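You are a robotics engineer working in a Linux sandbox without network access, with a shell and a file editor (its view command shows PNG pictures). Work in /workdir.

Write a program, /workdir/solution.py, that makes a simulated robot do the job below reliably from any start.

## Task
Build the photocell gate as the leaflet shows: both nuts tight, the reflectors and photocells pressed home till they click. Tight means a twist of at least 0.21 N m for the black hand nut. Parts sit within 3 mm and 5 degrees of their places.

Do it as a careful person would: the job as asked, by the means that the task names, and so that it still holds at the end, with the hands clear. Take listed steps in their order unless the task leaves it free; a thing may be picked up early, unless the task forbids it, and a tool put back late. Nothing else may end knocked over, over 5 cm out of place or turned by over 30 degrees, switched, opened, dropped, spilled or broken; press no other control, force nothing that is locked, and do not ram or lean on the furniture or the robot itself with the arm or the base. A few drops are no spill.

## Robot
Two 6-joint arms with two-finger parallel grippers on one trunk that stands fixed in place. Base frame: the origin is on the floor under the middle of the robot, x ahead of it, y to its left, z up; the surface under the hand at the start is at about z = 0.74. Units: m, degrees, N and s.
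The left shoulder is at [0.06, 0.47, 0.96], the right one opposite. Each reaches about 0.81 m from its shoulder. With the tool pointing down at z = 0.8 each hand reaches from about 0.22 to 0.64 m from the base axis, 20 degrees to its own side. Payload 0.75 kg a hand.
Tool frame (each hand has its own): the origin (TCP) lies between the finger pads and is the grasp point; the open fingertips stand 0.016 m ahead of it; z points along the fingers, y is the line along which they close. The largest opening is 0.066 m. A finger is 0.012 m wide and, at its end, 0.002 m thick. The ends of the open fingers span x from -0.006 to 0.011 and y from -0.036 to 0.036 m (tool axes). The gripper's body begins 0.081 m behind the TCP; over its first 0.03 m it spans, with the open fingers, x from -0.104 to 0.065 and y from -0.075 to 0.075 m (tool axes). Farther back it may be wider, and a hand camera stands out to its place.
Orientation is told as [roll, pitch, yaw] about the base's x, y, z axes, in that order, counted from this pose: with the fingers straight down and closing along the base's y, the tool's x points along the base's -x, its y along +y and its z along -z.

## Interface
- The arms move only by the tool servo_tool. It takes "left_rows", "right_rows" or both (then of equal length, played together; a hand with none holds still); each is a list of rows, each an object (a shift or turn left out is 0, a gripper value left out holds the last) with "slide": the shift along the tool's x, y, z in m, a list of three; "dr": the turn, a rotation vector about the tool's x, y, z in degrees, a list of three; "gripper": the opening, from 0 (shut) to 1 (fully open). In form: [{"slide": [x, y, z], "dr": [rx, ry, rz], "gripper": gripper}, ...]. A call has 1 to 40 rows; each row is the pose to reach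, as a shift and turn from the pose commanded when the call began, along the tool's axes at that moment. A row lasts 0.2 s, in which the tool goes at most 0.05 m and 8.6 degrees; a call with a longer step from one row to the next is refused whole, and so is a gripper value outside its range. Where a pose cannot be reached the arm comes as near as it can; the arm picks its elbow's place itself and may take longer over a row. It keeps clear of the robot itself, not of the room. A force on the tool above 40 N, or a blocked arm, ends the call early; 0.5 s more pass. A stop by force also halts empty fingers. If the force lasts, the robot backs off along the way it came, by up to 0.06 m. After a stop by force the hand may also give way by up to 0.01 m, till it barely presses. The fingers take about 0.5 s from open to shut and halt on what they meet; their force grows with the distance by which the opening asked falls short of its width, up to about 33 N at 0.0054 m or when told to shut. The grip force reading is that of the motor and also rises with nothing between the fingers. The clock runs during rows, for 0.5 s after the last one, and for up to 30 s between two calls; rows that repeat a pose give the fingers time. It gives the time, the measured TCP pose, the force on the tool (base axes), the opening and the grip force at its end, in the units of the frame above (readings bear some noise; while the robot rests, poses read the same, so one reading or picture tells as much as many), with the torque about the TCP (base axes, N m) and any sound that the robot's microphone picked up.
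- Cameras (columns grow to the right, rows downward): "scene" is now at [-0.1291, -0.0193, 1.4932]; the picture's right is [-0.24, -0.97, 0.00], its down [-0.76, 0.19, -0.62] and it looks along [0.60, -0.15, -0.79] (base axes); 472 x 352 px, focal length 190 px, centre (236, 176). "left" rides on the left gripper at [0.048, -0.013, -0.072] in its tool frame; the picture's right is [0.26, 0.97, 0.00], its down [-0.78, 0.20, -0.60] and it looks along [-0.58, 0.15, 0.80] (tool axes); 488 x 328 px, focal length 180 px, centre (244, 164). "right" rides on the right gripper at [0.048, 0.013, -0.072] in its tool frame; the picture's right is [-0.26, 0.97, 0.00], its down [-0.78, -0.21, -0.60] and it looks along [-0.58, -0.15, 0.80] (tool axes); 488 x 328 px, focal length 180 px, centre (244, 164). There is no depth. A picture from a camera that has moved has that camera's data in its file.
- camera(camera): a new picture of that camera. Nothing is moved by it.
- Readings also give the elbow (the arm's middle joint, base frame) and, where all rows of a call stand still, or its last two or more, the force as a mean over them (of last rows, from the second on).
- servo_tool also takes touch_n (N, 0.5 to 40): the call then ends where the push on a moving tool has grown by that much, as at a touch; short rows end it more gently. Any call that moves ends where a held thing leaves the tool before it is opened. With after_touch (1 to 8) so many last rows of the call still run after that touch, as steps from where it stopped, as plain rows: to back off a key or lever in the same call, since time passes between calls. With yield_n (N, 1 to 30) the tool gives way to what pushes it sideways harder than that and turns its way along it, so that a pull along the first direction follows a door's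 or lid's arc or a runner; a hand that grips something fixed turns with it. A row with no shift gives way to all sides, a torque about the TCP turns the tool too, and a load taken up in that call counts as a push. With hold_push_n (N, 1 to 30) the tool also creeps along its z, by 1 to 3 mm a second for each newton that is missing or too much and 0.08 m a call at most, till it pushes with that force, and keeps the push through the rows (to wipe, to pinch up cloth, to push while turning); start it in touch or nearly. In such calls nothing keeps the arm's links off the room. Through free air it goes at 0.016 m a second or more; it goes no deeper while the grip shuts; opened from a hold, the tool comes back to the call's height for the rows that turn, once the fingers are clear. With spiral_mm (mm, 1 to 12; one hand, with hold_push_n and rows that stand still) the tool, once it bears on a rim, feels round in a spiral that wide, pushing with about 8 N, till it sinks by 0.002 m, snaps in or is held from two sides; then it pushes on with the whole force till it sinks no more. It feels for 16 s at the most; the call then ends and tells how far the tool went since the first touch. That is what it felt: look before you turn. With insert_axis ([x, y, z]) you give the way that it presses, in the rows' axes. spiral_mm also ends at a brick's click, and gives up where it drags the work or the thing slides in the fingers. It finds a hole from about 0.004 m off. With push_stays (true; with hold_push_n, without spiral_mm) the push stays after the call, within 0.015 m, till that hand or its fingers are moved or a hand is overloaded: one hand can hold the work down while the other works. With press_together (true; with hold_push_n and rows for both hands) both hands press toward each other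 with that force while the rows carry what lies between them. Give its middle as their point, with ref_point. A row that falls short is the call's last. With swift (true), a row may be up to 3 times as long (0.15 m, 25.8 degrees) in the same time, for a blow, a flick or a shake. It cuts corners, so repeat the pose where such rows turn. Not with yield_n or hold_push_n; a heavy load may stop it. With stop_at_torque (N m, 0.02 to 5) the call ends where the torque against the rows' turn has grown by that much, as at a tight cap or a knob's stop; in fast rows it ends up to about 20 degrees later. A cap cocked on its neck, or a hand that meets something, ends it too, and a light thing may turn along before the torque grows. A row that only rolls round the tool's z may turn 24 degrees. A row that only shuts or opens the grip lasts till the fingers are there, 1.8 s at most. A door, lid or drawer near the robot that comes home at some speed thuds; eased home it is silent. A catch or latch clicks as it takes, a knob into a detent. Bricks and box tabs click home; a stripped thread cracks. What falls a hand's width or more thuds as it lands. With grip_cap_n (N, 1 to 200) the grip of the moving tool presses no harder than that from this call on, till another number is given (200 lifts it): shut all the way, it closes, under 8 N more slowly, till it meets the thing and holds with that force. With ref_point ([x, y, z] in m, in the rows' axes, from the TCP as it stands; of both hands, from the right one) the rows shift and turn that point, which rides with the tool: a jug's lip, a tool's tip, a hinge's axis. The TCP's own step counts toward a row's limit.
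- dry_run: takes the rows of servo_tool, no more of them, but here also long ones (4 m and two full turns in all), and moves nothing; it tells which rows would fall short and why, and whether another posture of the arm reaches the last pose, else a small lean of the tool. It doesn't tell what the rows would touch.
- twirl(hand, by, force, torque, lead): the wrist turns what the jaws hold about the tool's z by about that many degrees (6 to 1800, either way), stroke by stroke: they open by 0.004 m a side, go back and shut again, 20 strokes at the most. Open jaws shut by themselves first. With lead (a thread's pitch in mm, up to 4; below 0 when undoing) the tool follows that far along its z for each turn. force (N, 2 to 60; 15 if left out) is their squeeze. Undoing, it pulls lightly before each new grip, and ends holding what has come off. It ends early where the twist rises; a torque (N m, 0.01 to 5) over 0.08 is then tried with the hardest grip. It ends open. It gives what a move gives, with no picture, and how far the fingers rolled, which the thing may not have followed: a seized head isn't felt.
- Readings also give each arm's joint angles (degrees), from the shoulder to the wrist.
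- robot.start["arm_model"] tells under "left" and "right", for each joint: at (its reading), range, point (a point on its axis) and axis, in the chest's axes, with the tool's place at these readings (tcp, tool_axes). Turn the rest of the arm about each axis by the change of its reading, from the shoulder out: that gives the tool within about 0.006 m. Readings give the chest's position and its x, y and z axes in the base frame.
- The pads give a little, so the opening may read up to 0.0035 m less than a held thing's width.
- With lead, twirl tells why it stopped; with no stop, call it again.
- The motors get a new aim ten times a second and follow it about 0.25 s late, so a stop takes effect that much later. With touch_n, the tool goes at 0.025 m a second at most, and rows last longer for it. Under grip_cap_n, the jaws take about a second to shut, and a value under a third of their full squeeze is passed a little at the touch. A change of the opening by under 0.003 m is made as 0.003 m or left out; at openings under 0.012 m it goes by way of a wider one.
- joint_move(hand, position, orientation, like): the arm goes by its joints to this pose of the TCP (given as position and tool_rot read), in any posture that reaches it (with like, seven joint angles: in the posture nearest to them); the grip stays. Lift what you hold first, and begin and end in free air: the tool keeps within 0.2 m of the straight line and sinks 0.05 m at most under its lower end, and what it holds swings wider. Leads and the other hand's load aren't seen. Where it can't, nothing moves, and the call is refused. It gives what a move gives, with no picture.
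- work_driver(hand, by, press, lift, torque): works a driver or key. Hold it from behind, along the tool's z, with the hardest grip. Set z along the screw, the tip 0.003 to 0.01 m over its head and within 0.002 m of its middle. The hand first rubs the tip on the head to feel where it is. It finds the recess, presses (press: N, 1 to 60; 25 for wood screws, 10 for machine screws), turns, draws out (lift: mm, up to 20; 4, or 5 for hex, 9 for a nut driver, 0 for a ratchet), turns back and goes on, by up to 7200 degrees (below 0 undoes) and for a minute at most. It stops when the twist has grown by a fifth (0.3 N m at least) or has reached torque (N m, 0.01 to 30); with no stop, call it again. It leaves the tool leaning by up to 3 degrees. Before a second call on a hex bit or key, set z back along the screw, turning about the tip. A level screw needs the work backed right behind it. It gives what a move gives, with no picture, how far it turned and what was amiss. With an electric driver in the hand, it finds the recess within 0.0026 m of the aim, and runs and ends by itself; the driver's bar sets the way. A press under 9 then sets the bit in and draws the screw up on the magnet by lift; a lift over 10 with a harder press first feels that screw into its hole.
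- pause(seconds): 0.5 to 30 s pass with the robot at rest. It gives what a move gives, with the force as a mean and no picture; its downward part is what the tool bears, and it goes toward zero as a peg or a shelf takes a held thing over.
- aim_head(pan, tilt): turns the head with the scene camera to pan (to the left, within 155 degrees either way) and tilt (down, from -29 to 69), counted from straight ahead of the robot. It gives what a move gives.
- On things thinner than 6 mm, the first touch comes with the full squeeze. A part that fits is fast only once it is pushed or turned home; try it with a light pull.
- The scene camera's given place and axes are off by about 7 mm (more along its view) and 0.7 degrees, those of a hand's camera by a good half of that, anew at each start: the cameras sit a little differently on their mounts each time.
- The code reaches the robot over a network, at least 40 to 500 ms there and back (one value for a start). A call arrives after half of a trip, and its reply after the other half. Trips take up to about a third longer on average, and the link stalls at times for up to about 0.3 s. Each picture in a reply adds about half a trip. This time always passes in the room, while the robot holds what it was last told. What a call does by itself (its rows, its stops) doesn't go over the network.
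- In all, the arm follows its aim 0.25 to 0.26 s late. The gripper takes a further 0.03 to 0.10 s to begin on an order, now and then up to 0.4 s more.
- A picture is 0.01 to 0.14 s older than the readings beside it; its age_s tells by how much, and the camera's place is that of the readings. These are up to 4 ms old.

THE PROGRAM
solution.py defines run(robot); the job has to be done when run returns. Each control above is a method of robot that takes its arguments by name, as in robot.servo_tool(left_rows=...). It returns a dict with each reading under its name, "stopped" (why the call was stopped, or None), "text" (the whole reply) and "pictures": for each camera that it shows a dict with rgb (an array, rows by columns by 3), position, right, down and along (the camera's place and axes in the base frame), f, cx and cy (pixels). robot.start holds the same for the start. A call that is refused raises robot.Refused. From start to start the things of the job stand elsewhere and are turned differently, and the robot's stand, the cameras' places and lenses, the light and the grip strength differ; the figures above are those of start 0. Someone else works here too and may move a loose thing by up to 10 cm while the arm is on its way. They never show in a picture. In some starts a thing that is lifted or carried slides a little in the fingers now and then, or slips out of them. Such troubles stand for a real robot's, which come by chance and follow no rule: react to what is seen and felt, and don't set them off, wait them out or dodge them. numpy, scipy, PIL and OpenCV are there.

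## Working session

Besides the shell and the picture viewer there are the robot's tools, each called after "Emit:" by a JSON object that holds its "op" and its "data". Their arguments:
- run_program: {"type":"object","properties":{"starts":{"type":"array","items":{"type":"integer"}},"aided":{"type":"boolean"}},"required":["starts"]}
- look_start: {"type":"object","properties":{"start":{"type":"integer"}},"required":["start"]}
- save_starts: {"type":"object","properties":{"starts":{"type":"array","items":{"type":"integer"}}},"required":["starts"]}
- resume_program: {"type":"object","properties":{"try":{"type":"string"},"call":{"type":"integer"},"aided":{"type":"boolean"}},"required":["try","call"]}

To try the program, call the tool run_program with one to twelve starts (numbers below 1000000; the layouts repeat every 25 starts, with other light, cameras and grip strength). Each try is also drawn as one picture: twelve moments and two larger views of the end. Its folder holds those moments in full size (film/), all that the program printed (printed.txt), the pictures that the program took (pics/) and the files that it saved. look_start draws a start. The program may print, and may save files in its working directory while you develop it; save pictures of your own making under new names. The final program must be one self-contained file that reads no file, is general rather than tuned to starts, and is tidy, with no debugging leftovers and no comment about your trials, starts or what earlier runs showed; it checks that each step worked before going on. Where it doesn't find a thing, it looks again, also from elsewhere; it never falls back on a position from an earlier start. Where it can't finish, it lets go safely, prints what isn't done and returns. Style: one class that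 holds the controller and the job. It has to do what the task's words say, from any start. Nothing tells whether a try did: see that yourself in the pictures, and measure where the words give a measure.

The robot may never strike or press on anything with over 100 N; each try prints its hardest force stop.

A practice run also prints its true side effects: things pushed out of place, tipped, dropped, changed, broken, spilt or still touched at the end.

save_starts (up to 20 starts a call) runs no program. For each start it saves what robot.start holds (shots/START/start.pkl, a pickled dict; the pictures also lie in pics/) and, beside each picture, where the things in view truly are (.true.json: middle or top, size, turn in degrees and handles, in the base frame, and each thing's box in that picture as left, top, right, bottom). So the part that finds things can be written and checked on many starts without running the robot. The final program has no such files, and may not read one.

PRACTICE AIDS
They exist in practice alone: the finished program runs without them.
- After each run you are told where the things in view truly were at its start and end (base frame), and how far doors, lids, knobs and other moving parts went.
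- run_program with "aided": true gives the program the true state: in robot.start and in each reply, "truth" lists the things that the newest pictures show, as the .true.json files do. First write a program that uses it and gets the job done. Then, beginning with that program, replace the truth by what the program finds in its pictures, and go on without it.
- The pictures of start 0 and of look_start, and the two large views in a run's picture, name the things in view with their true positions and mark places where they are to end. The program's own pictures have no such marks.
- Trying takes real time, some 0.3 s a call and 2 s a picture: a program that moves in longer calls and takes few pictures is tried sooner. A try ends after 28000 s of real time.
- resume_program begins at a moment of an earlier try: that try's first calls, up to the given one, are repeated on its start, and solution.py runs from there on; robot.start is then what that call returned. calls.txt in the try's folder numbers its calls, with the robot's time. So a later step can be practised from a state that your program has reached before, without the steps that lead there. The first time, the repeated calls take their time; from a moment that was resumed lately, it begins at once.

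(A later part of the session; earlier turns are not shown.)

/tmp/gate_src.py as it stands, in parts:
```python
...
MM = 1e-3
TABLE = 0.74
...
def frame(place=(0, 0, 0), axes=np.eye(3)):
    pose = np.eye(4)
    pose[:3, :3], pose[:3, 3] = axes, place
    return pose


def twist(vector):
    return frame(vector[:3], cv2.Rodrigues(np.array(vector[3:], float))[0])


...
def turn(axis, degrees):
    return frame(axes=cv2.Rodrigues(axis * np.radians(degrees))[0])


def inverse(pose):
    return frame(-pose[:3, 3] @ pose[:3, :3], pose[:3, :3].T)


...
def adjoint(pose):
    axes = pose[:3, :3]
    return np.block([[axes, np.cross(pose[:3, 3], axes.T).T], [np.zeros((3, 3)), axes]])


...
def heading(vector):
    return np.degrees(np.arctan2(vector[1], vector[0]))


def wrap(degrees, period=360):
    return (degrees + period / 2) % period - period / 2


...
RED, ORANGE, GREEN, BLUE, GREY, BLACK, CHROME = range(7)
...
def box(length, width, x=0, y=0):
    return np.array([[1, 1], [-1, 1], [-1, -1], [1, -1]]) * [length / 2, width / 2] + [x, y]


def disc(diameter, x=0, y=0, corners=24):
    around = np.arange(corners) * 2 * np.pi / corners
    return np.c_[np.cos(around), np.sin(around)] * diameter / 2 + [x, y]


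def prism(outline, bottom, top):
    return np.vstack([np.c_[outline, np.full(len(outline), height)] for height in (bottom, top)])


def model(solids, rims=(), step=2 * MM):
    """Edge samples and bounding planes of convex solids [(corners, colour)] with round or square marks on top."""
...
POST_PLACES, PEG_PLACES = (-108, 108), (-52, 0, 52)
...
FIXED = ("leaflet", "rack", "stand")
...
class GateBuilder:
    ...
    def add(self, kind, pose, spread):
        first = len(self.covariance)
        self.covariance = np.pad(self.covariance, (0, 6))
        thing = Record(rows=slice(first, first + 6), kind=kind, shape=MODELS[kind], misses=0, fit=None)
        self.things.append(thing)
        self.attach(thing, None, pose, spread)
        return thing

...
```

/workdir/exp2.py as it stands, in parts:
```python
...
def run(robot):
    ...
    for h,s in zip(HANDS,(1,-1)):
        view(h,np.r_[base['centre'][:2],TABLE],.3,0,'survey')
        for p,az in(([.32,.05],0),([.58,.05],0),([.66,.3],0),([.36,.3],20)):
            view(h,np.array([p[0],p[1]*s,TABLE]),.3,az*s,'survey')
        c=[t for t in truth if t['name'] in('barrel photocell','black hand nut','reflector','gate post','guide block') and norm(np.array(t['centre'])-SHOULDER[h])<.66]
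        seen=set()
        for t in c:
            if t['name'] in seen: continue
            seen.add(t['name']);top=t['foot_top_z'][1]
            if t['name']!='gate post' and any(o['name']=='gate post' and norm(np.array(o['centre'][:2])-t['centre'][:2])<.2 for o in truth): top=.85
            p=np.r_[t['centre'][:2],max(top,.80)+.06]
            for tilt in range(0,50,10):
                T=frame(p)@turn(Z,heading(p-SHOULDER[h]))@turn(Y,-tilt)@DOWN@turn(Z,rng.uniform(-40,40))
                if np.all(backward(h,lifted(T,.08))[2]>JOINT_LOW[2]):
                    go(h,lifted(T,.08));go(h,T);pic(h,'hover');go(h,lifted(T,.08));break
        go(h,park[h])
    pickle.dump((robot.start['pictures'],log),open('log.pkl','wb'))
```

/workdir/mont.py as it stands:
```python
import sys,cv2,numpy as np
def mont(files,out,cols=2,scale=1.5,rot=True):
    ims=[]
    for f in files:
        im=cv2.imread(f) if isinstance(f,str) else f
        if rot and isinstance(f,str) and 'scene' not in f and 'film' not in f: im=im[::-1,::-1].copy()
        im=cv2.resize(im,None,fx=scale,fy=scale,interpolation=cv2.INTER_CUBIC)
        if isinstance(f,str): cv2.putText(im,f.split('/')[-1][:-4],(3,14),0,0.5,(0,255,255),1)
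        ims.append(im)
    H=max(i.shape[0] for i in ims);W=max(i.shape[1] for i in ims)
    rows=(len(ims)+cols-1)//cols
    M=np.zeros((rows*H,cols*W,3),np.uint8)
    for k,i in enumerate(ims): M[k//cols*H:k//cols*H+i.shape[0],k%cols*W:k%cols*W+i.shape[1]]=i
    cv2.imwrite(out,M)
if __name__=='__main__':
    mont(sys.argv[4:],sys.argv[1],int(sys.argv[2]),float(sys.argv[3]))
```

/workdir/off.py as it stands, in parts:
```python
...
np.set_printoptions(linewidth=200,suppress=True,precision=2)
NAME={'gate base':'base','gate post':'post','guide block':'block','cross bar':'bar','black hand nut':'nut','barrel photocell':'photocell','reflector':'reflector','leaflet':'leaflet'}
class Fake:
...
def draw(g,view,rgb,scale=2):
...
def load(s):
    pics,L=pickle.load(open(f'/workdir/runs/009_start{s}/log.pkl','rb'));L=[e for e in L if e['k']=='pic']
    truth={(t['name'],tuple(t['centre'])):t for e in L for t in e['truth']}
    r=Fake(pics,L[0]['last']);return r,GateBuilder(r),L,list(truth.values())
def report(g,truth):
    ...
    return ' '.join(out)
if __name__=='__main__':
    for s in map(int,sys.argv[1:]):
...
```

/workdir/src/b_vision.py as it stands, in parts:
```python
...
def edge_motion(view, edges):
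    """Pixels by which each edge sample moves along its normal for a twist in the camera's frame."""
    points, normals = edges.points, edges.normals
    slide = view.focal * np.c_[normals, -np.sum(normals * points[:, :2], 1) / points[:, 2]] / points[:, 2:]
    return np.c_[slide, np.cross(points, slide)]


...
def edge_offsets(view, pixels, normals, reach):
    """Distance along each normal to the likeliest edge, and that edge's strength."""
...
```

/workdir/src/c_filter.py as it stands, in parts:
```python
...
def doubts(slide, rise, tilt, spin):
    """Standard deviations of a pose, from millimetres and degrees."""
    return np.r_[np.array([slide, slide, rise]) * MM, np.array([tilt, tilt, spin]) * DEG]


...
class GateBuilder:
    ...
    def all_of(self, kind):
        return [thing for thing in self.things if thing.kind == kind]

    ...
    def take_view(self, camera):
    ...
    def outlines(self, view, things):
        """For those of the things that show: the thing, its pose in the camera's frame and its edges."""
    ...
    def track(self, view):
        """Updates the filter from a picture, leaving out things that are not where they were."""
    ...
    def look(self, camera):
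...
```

View /tmp/m.png

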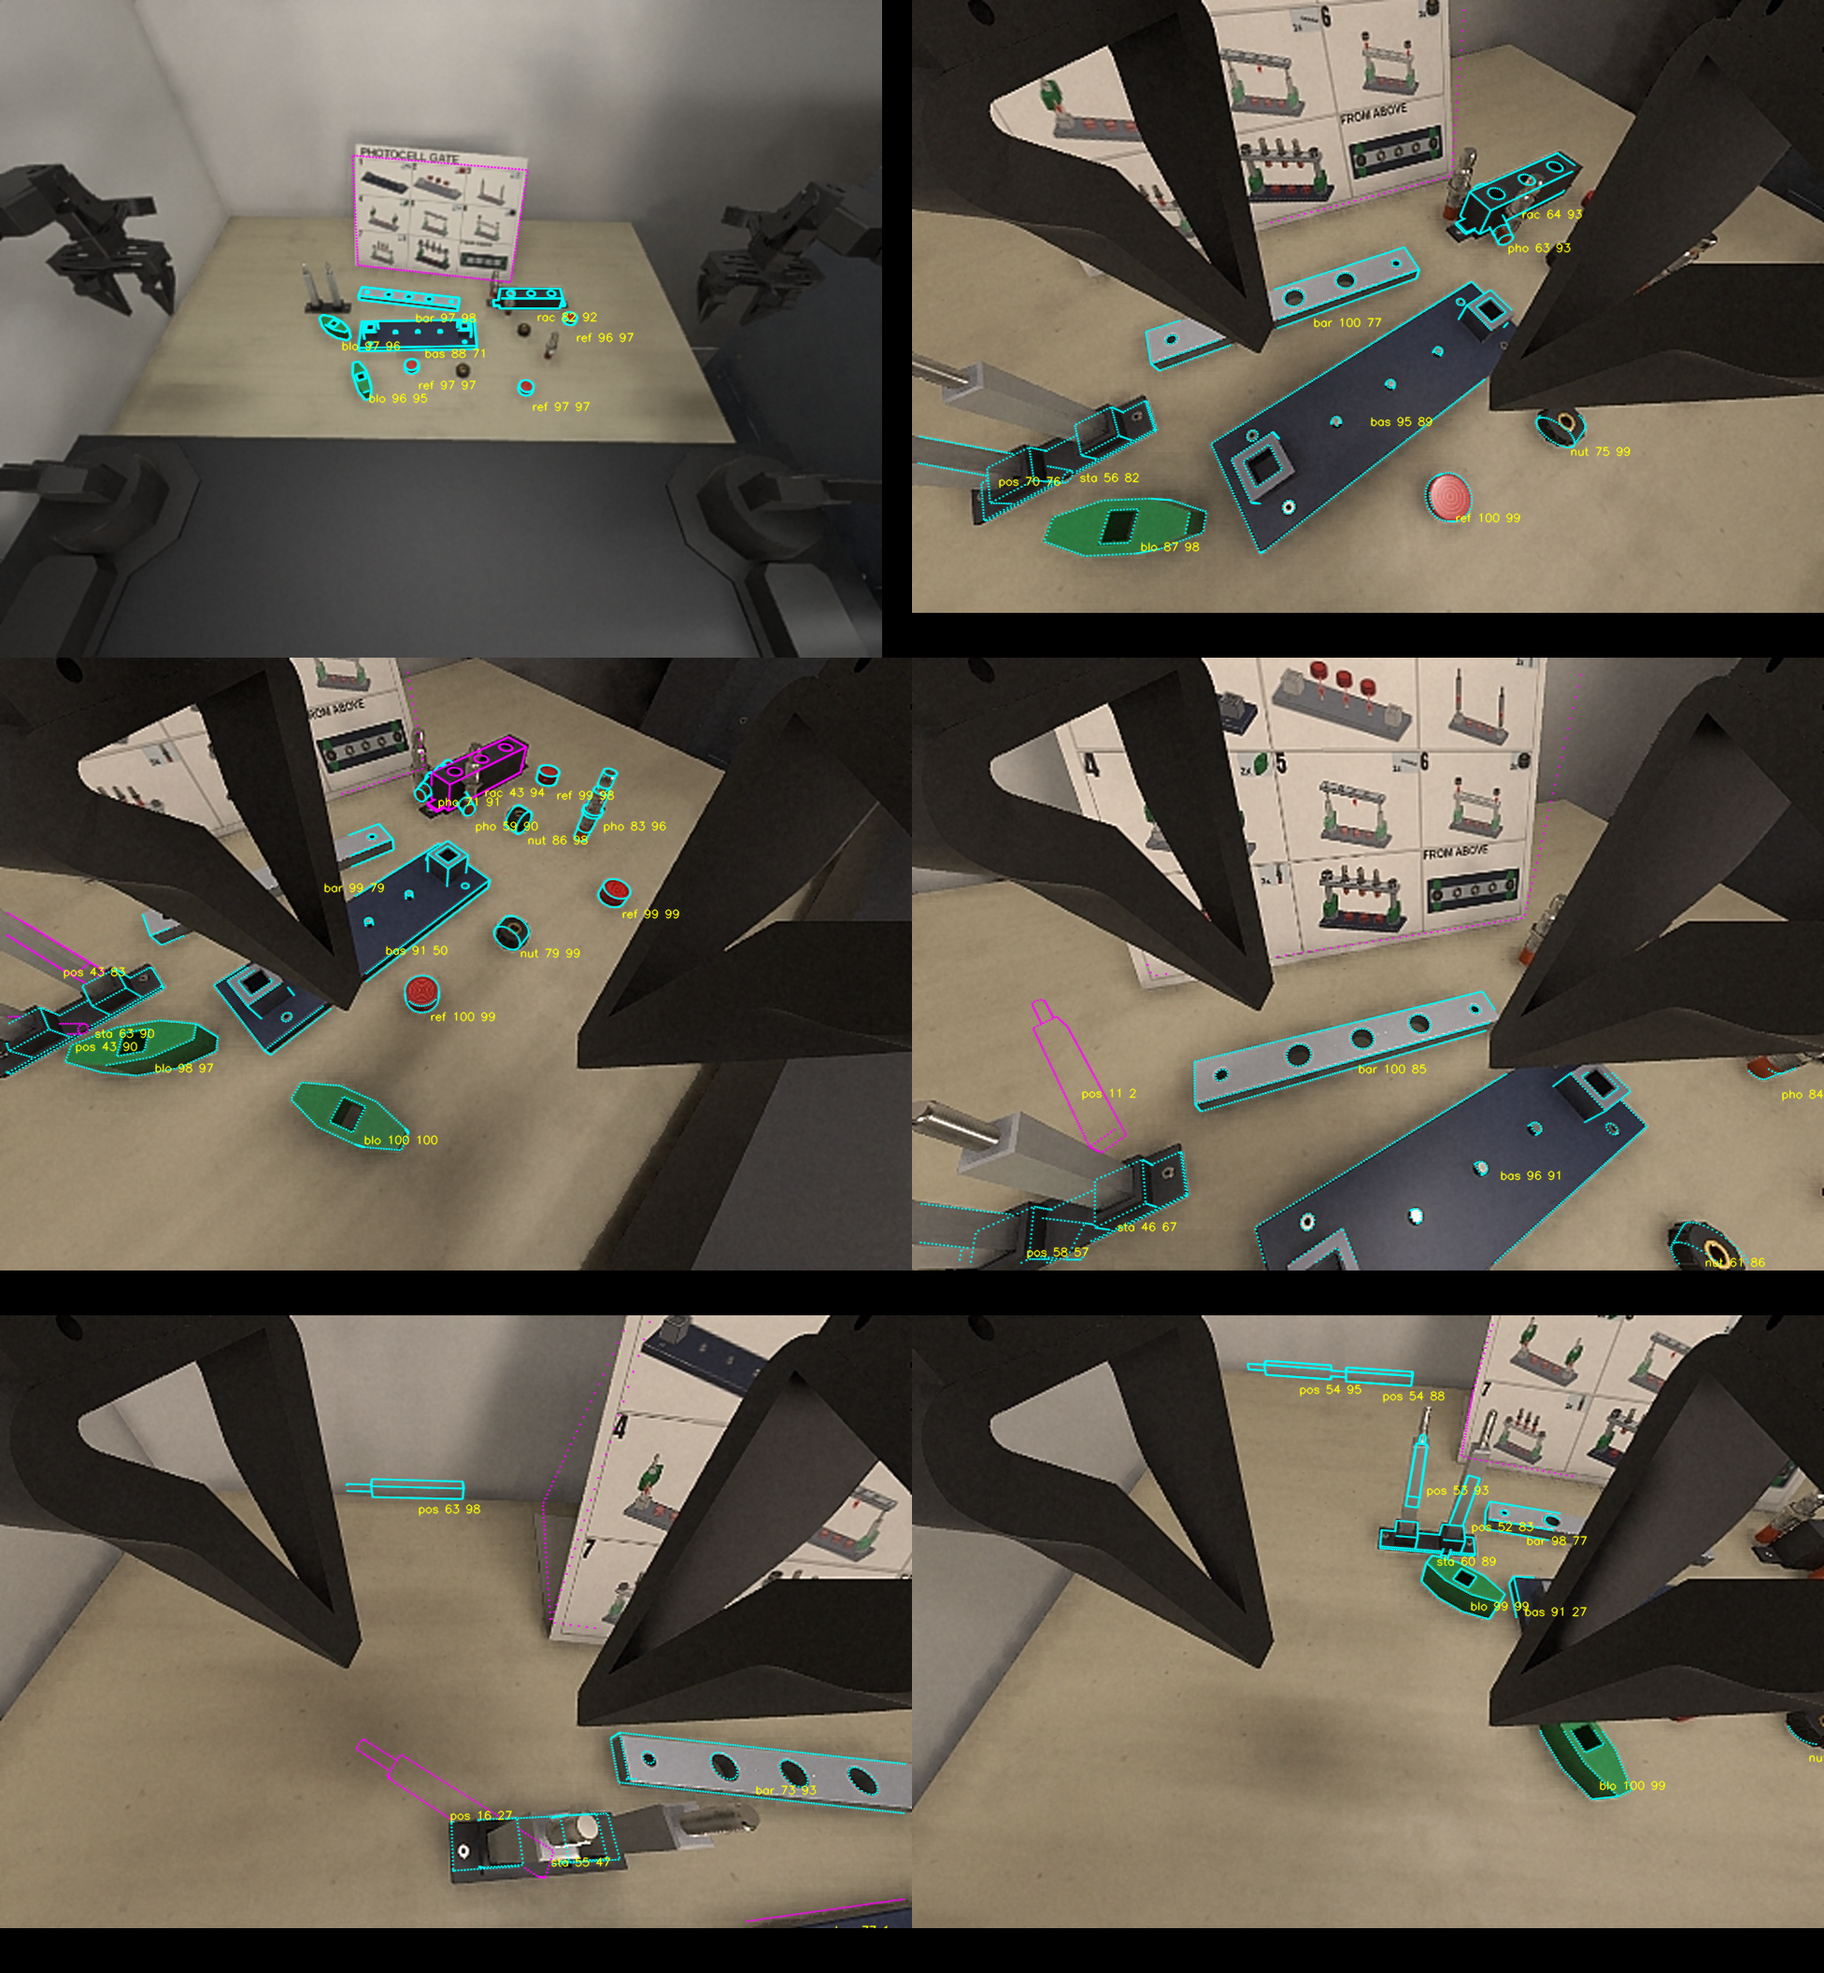

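```bash
cd /workdir; cat > dims.py <<'E'
from off import *
D=dict(bL=270,bW=80,bT=12,so=30,sh=37.5,si=18.5,sx=108,px=52,pd=7,ph=20,rD=30,rH=14,pW=15,pS=113,pD=8,pH=143,gM=14.2,gE=6,gi=17.2,gW=14,gL=40,gH=30,cL=252,cW=32,cT=15,cd=8.7,cb=18.6,nD=29.5,nH=17,ni=14,
 tD=16.5,tH=14,aD=18,aH=64,fD=23.5,f0=36,f1=40,kD=10,kH=71,hD=15,hH=85,RL=156,RW=36,RH=38,RT=186,Rw=18,Rh=3,Rd=19,Rx=52,SL=112,SW=30,ST=3,Sc=24,Sh=18,Lw=420,Ly=96,Lz=280)
def models(d):
    d=Record(**d);B=np.array([[d.gW,d.gM],[d.gE,d.gL],[-d.gE,d.gL],[-d.gW,d.gM]])
    return {"base": model([(prism(box(d.bL, d.bW), 0, d.bT), BLUE)]+[(prism(box(d.so, d.so, x*d.sx), d.bT, d.sh), GREY) for x in (-1,1)]+[(prism(disc(d.pd, x*d.px, corners=12), d.bT, d.ph), CHROME) for x in (-1,0,1)],[(box(d.si, d.si, x*d.sx), d.sh) for x in (-1,1)]+[(disc(8, x, y, 12), d.bT+.5) for x in POST_PLACES for y in (-28, 28)]),
    "reflector": model([(prism(disc(d.rD), 0, d.rH), RED)]),
    "post": model([(prism(box(d.pW,d.pW), 0, d.pS), GREY), (prism(disc(d.pD, corners=12), d.pS, d.pH), CHROME)]),
    "block": model([(prism(np.vstack([B, -B]), 0, d.gH), GREEN)], [(box(d.gi,d.gi), d.gH)]),
    "bar": model([(prism(box(d.cL, d.cW), 0, d.cT), GREY)],[(disc(d.cd, x, corners=12), d.cT) for x in POST_PLACES] + [(disc(d.cb, x), d.cT) for x in PEG_PLACES]),
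    "nut": model([(prism(disc(d.nD), 0, d.nH), BLACK)], [(disc(d.ni), d.nH)]),
    "photocell": model([(prism(disc(d.tD), 0, d.tH), ORANGE), (prism(disc(d.aD), d.tH, d.aH), CHROME),(prism(disc(d.fD), d.f0, d.f1), CHROME), (prism(disc(d.kD), d.aH, d.kH), CHROME),(prism(disc(d.hD), d.kH, d.hH), CHROME)]),
    "rack": model([(prism(box(d.RL, d.RW), 0, d.RH), BLACK), (prism(box(d.RT, d.Rw), 0, d.Rh), BLACK)],[(disc(d.Rd, x*d.Rx), d.RH) for x in (-1, 0, 1)]),
    "stand": model([(prism(box(d.SL, d.SW), 0, d.ST), BLACK)] + [(prism(box(d.Sc, d.Sc, x), d.ST, d.Sh), BLACK) for x in (-26, 26)]),
    "leaflet": model([([[x, y, z] for x in (-d.Lw/2, d.Lw/2) for y, z in ((0, 0), (d.Ly, d.Lz), (d.Ly+2, d.Lz-.7),(2,-.7))], GREY)], step=8 * MM)}
def numeric(kind,M,M2,e):
    # match samples of perturbed model by nearest neighbour
    from scipy.spatial import cKDTree
    P=M.points[e.index];d,i=cKDTree(M2.points).query(P);v=M2.points[i]-P;return np.where(d[:,None]<2e-6,v,0)/1e-4/MM*MM
if __name__=='__main__':
  data=[]
  for s in (11,24,8,10,23,12,17):
    r,g,L,truth=load(s);r.pic=L[0]['pic'];g.look('scene')
    base=g.all_of('base')[0];tb=[t for t in truth if t['name']=='gate base'][0]
    off=base.local@inverse(frame([*tb['centre'][:2],TABLE])@turn(Z,tb['yaw']+(180 if abs(wrap(tb['yaw']-heading(base.local[:3,0])))>90 else 0)))
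    g.things=[t for t in g.things if t.kind not in('reflector',)]
    for t in truth:
        k=NAME[t['name']]
        if k in('post','nut','photocell','reflector') and t['tilt']<1: g.add(k,off@frame([*t['centre'][:2],t['foot_top_z'][0]])@turn(Z,t['yaw']),doubts(3,.1,.2,1))
    c=np.mean([t['centre'] for t in truth if t['name']=='gate post'],0);g.add('stand',off@frame([c[0],c[1],TABLE])@turn(Z,90),doubts(3,.1,.05,1))
    V=[]
    for e in L[1:]:
        r.pic=e['pic'];g.reading=e['last'];v=g.take_view(e['h']);g.track(v);v.errors=g.errors[e['h']].copy();v.reading=e['last'];V.append(v);v.rgb=e['pic']['rgb'];del v.edges
    for v in V: v.errors[:18]=g.errors[v.camera][:18]
    data.append((g,V));print(s,report(g,truth))
  K=list(D)
  for it,reach in enumerate((6,5,4,3,2,2,2)):
    M=models(D);Md=[models({**D,k:D[k]+1e-4}) for k in K]
    used={n:[j for j,m in enumerate(Md) if m[n].points.shape!=M[n].points.shape or np.abs(m[n].points-M[n].points).max()>1e-9] for n in M}
    A=np.eye(len(K))/3**2;B=np.zeros(len(K))
    for k,val in dict(bL=270,sx=108,px=52,cL=252).items(): j=K.index(k);A[j,j]=1e4;B[j]=1e4*(val-D[k])
    keep=[]
    for g,V in data:
        for t in g.things: t.shape=M[t.kind]
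        n=len(K)+6*len(g.things)+6*len(V);H=np.zeros((n,n));b=np.zeros(n)
        pr=np.r_[np.zeros(len(K)),np.concatenate([doubts(5,.05,.3 if t.kind=='post' else .02,3) for t in g.things])**-2,np.tile(doubts(1,1,.3,.3),len(V))**-2];H+=np.diag(pr)
        for iv,v in enumerate(V):
            g.errors[v.camera]=v.errors;g.reading=v.reading
            for t,pose,e in g.outlines(v,g.things):
                d,st=edge_offsets(v,e.pixels,e.normals,reach+(3 if t.kind=='leaflet' and it<4 else 0));w=4*e.weights*st**2/(st**2+.01)/(1+(3*d/reach)**2)*(.1 if t.kind=='leaflet' else 1)
                m=edge_motion(v,e);J=np.zeros((len(d),n));it_=[x is t for x in g.things].index(True)
                J[:,len(K)+6*it_:][:,:6]=m@adjoint(pose);J[:,len(K)+6*len(g.things)+6*iv:][:,:6]=-m@adjoint(inverse(g.eye[v.camera]))
                for j in used[t.kind]: J[:,j]=(numeric(t.kind,M[t.kind],Md[j][t.kind],e)*(m[:,:3]@pose[:3,:3])).sum(1)
                H+=J.T@(J*w[:,None]);b+=J.T@(w*d)
        k=len(K);S=np.linalg.solve(H[k:,k:],np.c_[H[k:,:k],b[k:]]);A+=H[:k,:k]-H[:k,k:]@S[:,:k];B+=b[:k]-H[:k,k:]@S[:,k];keep.append(S)
    x=np.linalg.solve(A,B)
    for j,k in enumerate(K): D[k]+=x[j]
    for (g,V),S in zip(data,keep):
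        y=(S[:,-1]-S[:,:-1]@x).reshape(-1,6)
        for t,c in zip(g.things,y): t.local=t.local@twist(c)
        for v,c in zip(V,y[len(g.things):]): v.errors[18:]+=c
    if it>4: print({k:round(float(v),1) for k,v in D.items()},flush=True)
  ims=[]
  for (g,V),iv in ((data[0],5),(data[0],15),(data[1],4),(data[2],12)):
    v=V[min(iv,len(V)-1)];g.errors[v.camera]=v.errors;g.reading=v.reading
    for t in g.things: t.fit=None
    ims.append(draw(g,v,v.rgb))
  mont(ims,'/tmp/m.png',2,1)
  for g,V in data: print([(t.kind,np.round(t.local[:3,3],3).tolist(),round(heading(t.local[:3,0]),1)) for t in g.things if t.kind in FIXED])
E
export OMP_NUM_THREADS=1 OPENBLAS_NUM_THREADS=1; time python3 dims.py
```

```text
11 bas[9 9 0] pos[11 10  0] blo[11 10  0] pos[11 10  0] blo[ 9 11  0] bar[10  9  0] nut[9 9 1] nut[10  9  0] MISSING barrel photocell [0.611, -0.14, 0.785] ref[9 8 0] pho[9 9 0] ref[9 9 0] pho[9 9 0] ref[ 9 10  0] lea[15  4  0] EXTRA rack [ 597 -220  758] m2 EXTRA stand [568 278 750] m0
24 bas[-4 10  0] pos[-3  8  1] blo[-1 10  0] pos[-3  8  0] blo[-21  -7  -1] bar[-5  9  0] nut[-6  8  0] nut[-7  9  1] pho[-7  9  0] ref[-6  8  0] pho[-8  7  0] ref[-7  7  0] pho[-6  8  0] ref[-6  9  0] lea[-13   3   0] EXTRA rack [ 580 -222  758] m0 EXTRA stand [555 278 750] m0
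8 bas[11  0  0] pos[10  1  1] blo[9 1 0] pos[10  0  0] blo[25 13  0] bar[10  0  0] nut[10 -1  1] nut[12 -1  0] pho[10 -1 -1] ref[10 -1  0] MISSING barrel photocell [0.557, -0.253, 0.785] ref[12 -3  0] pho[10 -4  0] ref[11 -1  0] lea[11 -2  0] EXTRA rack [ 599 -226  758] m2 EXTRA stand [567 264 750] m0
10 bas[-2  5  0] pos[-1  4  0] blo[-2  6 -1] pos[-1  4  0] blo[-5  7 -1] bar[-3  3  0] nut[-3  2  1] nut[-3  4  0] pho[-2  4  0] ref[-3  2  0] pho[-2  3  0] ref[-3  3  0] pho[-3  4 -1] ref[-3  3  0] lea[-6  4  0] EXTRA rack [ 585 -219  758] m1 EXTRA stand [557 275 750] m0
23 bas[-5  7  0] pos[-6  9  0] blo[-7 10  0] pos[-5  9  0] blo[-7  7  0] bar[-4  8  0] nut[-2  5  0] nut[-2  9  1] pho[-5  9  0] ref[1 5 0] pho[-1  7  0] ref[-3  7  0] pho[0 7 0] ref[-1  7  0] lea[-7 10  0] EXTRA rack [ 588 -221  758] m1 EXTRA stand [552 278 750] m0
12 bas[ 0 -6  0] pos[ 1 -8  0] blo[ 1 -8  0] pos[ 1 -8  0] blo[ 2 -7  0] bar[ 0 -9  0] nut[-3 -6  1] nut[-2 -7  0] pho[-2 -8  0] pho[-3 -8 -1] ref[-2 -8  0] pho[ 0 -9  0] ref[ -1 -10   0] ref[ -3 -11   0] lea[ 3 -8  0] EXTRA rack [ 586 -236  758] m2 EXTRA stand [561 262 750] m0
17 bas[6 6 0] pos[ 4 10  0] blo[ 3 10  0] pos[ 4 10  1] blo[ 5 12 -1] bar[5 9 0] nut[7 6 1] nut[8 4 0] pho[11  7  0] ref[5 6 0] pho[10  5 -1] ref[7 8 0] pho[11  8 -1] ref[ 4 10  0] lea[13  9  0] EXTRA rack [ 646 -221  758] m2 EXTRA stand [613 280 750] m0
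{'bL': 270.0, 'bW': 79.4, 'bT': 10.3, 'so': 30.2, 'sh': 34.9, 'si': 17.0, 'sx': 108.0, 'px': 52.0, 'pd': 6.8, 'ph': 17.9, 'rD': 29.5, 'rH': 12.2, 'pW': 15.0, 'pS': 111.3, 'pD': 7.4, 'pH': 141.0, 'gM': 14.0, 'gE': 5.9, 'gi': 16.3, 'gW': 14.0, 'gL': 39.9, 'gH': 28.5, 'cL': 252.0, 'cW': 31.8, 'cT': 14.1, 'cd': 8.5, 'cb': 18.2, 'nD': 31.0, 'nH': 14.9, 'ni': 14.0, 'tD': 16.2, 'tH': 18.9, 'aD': 17.6, 'aH': 63.3, 'fD': 24.5, 'f0': 39.4, 'f1': 41.8, 'kD': 14.8, 'kH': 66.3, 'hD': 14.3, 'hH': 83.0, 'RL': 159.6, 'RW': 35.7, 'RH': 41.8, 'RT': 188.7, 'Rw': 24.4, 'Rh': 1.5, 'Rd': 20.1, 'Rx': 52.1, 'SL': 112.8, 'SW': 32.7, 'ST': 0.8, 'Sc': 25.0, 'Sh': 20.1, 'Lw': 420.9, 'Ly': 129.7, 'Lz': 265.9}
{'bL': 270.0, 'bW': 79.4, 'bT': 10.2, 'so': 30.2, 'sh': 34.8, 'si': 17.0, 'sx': 108.0, 'px': 52.0, 'pd': 6.8, 'ph': 17.9, 'rD': 29.5, 'rH': 12.2, 'pW': 15.0, 'pS': 111.3, 'pD': 7.4, 'pH': 140.9, 'gM': 14.0, 'gE': 5.9, 'gi': 16.3, 'gW': 14.0, 'gL': 39.9, 'gH': 28.5, 'cL': 252.0, 'cW': 31.8, 'cT': 14.1, 'cd': 8.5, 'cb': 18.2, 'nD': 31.0, 'nH': 14.9, 'ni': 14.0, 'tD': 16.2, 'tH': 18.9, 'aD': 17.6, 'aH': 63.2, 'fD': 24.5, 'f0': 39.3, 'f1': 42.0, 'kD': 14.8, 'kH': 66.3, 'hD': 14.3, 'hH': 83.0, 'RL': 159.5, 'RW': 35.7, 'RH': 41.8, 'RT': 188.8, 'Rw': 24.4, 'Rh': 1.5, 'Rd': 20.1, 'Rx': 52.1, 'SL': 112.8, 'SW': 32.7, 'ST': 0.8, 'Sc': 24.9, 'Sh': 20.1, 'Lw': 421.0, 'Ly': 131.4, 'Lz': 265.7}
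[('leaflet', [0.703, 0.025, 0.74], np.float64(-97.4)), ('rack', [0.594, -0.216, 0.74], np.float64(89.7)), ('stand', [0.571, 0.279, 0.74], np.float64(89.8))]
[('leaflet', [0.667, 0.045, 0.74], np.float64(-96.7)), ('rack', [0.579, -0.218, 0.74], np.float64(89.7)), ('stand', [0.557, 0.278, 0.74], np.float64(89.8))]
[('leaflet', [0.855, 0.025, 0.74], np.float64(88.3)), ('rack', [0.597, -0.226, 0.74], np.float64(90.2)), ('stand', [0.57, 0.27, 0.74], np.float64(90.3))]
[('leaflet', [0.892, 0.053, 0.74], np.float64(93.6)), ('rack', [0.582, -0.223, 0.74], np.float64(89.9)), ('stand', [0.559, 0.274, 0.74], np.float64(90.0))]
[('leaflet', [0.686, 0.113, 0.74], np.float64(-86.5)), ('rack', [0.585, -0.217, 0.74], np.float64(90.7)), ('stand', [0.554, 0.279, 0.74], np.float64(90.6))]
[('leaflet', [0.706, 0.099, 0.74], np.float64(-86.4)), ('rack', [0.583, -0.234, 0.74], np.float64(89.6)), ('stand', [0.561, 0.262, 0.74], np.float64(89.6))]
[('leaflet', [0.764, 0.049, 0.74], np.float64(-89.0)), ('rack', [0.643, -0.215, 0.74], np.float64(89.9)), ('stand', [0.617, 0.281, 0.74], np.float64(90.2))]
real	2m1.392s
user	1m59.369s
sys	0m0.943s
```

View /tmp/m.png

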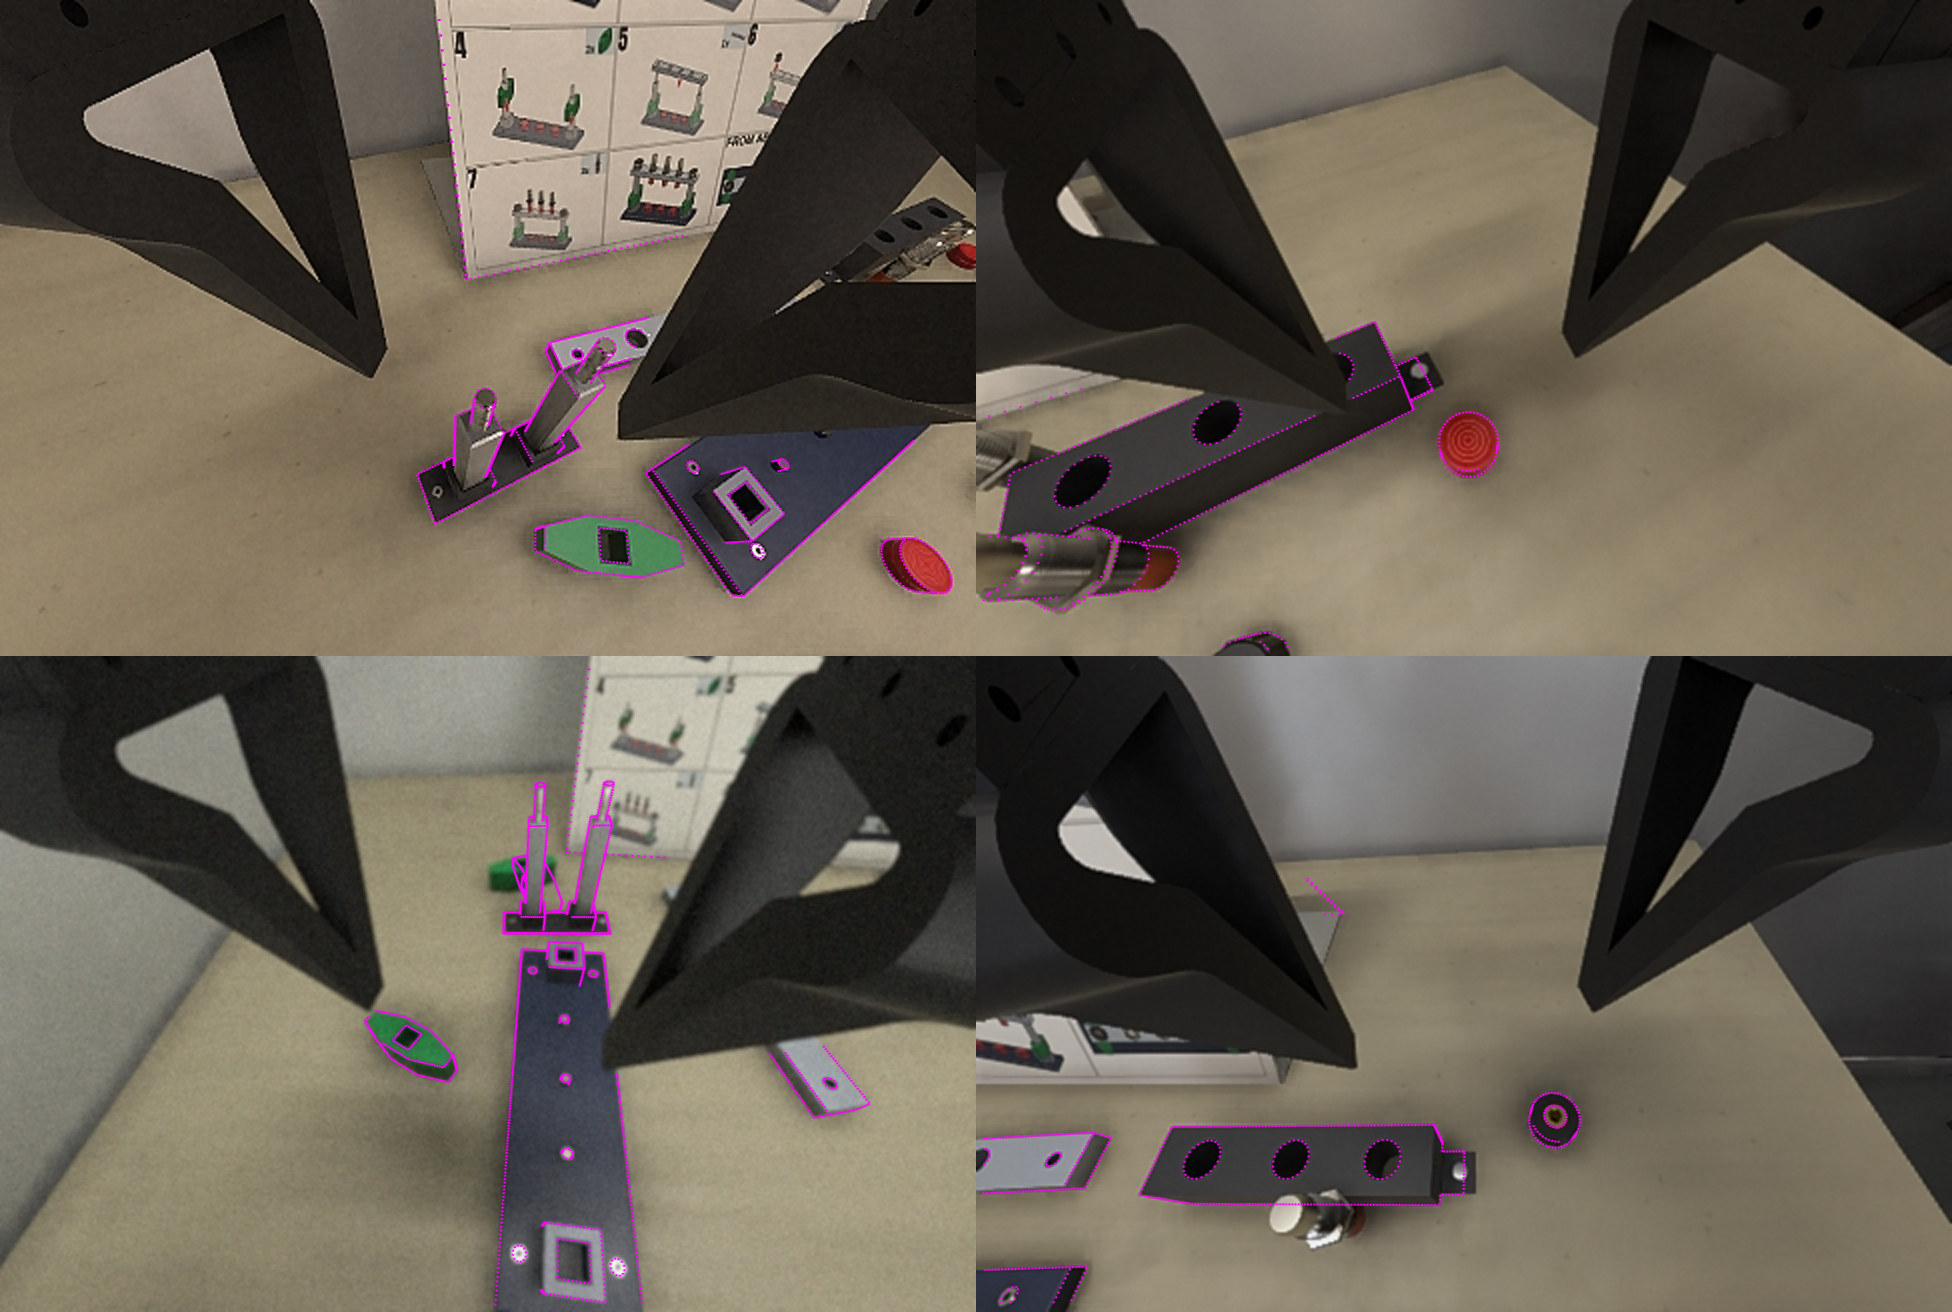

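```bash
cd /workdir && ls -la && ls src && wc -l src/* *.py && ls runs | head -50
```

```text
total 38064
drwxr-xr-x  7 agent agent     4096 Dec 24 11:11 .
drwxr-xr-x 22 root  root      4096 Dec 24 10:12 ..
-rw-r--r--  1 agent agent      718 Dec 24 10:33 an1.py
-rw-r--r--  1 agent agent      690 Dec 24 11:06 an10.py
-rw-r--r--  1 agent agent      939 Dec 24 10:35 an2.py
-rw-r--r--  1 agent agent     2154 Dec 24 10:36 an3.py
-rw-r--r--  1 agent agent     3732 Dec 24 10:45 an4.py
-rw-r--r--  1 agent agent      509 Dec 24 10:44 an5.py
-rw-r--r--  1 agent agent     5096 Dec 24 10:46 an6.py
-rw-r--r--  1 agent agent      540 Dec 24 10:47 an7.py
-rw-r--r--  1 agent agent     1675 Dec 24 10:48 an8.py
-rw-r--r--  1 agent agent     1228 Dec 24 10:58 an9.py
-rw-r--r--  1 agent agent     5661 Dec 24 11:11 dims.py
-rw-r--r--  1 agent agent     2261 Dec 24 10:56 exp1.py
-rw-r--r--  1 agent agent     3068 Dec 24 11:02 exp2.py
-rw-r--r--  1 agent agent 38843662 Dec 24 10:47 fit15.pkl
-rw-r--r--  1 agent agent     4064 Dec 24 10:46 he.npy
-rw-r--r--  1 agent agent     1883 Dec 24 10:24 kin.py
-rw-r--r--  1 agent agent      690 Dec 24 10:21 lay.py
-rw-r--r--  1 agent agent     1464 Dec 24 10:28 lib0.py
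-rw-r--r--  1 agent agent      815 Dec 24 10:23 mont.py
-rw-r--r--  1 agent agent     2591 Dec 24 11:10 off.py
drwxr-xr-x  2 agent agent     4096 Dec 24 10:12 pics
drwxr-xr-x 22 agent agent     4096 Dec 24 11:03 runs
drwxr-xr-x 42 agent agent     4096 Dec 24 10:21 shots
-rw-r--r--  1 agent agent     7805 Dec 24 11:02 solution.py
drwxr-xr-x  2 agent agent     4096 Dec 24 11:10 src
drwxr-xr-x  3 agent agent     4096 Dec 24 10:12 start0
-rw-r--r--  1 agent agent     5593 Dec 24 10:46 vis0.py
a_geometry.py
b_models.py
b_parts.py
b_vision.py
c_filter.py
  132 src/a_geometry.py
   55 src/b_models.py
   29 src/b_parts.py
  193 src/b_vision.py
  342 src/c_filter.py
   18 an1.py
   11 an10.py
   15 an2.py
   35 an3.py
   62 an4.py
    9 an5.py
   69 an6.py
    9 an7.py
   26 an8.py
   23 an9.py
   69 dims.py
   31 exp1.py
   47 exp2.py
   35 kin.py
   11 lay.py
   29 lib0.py
   16 mont.py
   45 off.py
  179 solution.py
   93 vis0.py
 1583 total
002_start1
004_start9
005_start9
006_start15
007_start13
007_start14
007_start9
008_start9
009_start1
009_start10
009_start11
009_start12
009_start17
009_start19
009_start21
009_start23
009_start24
009_start3
009_start5
009_start8
```

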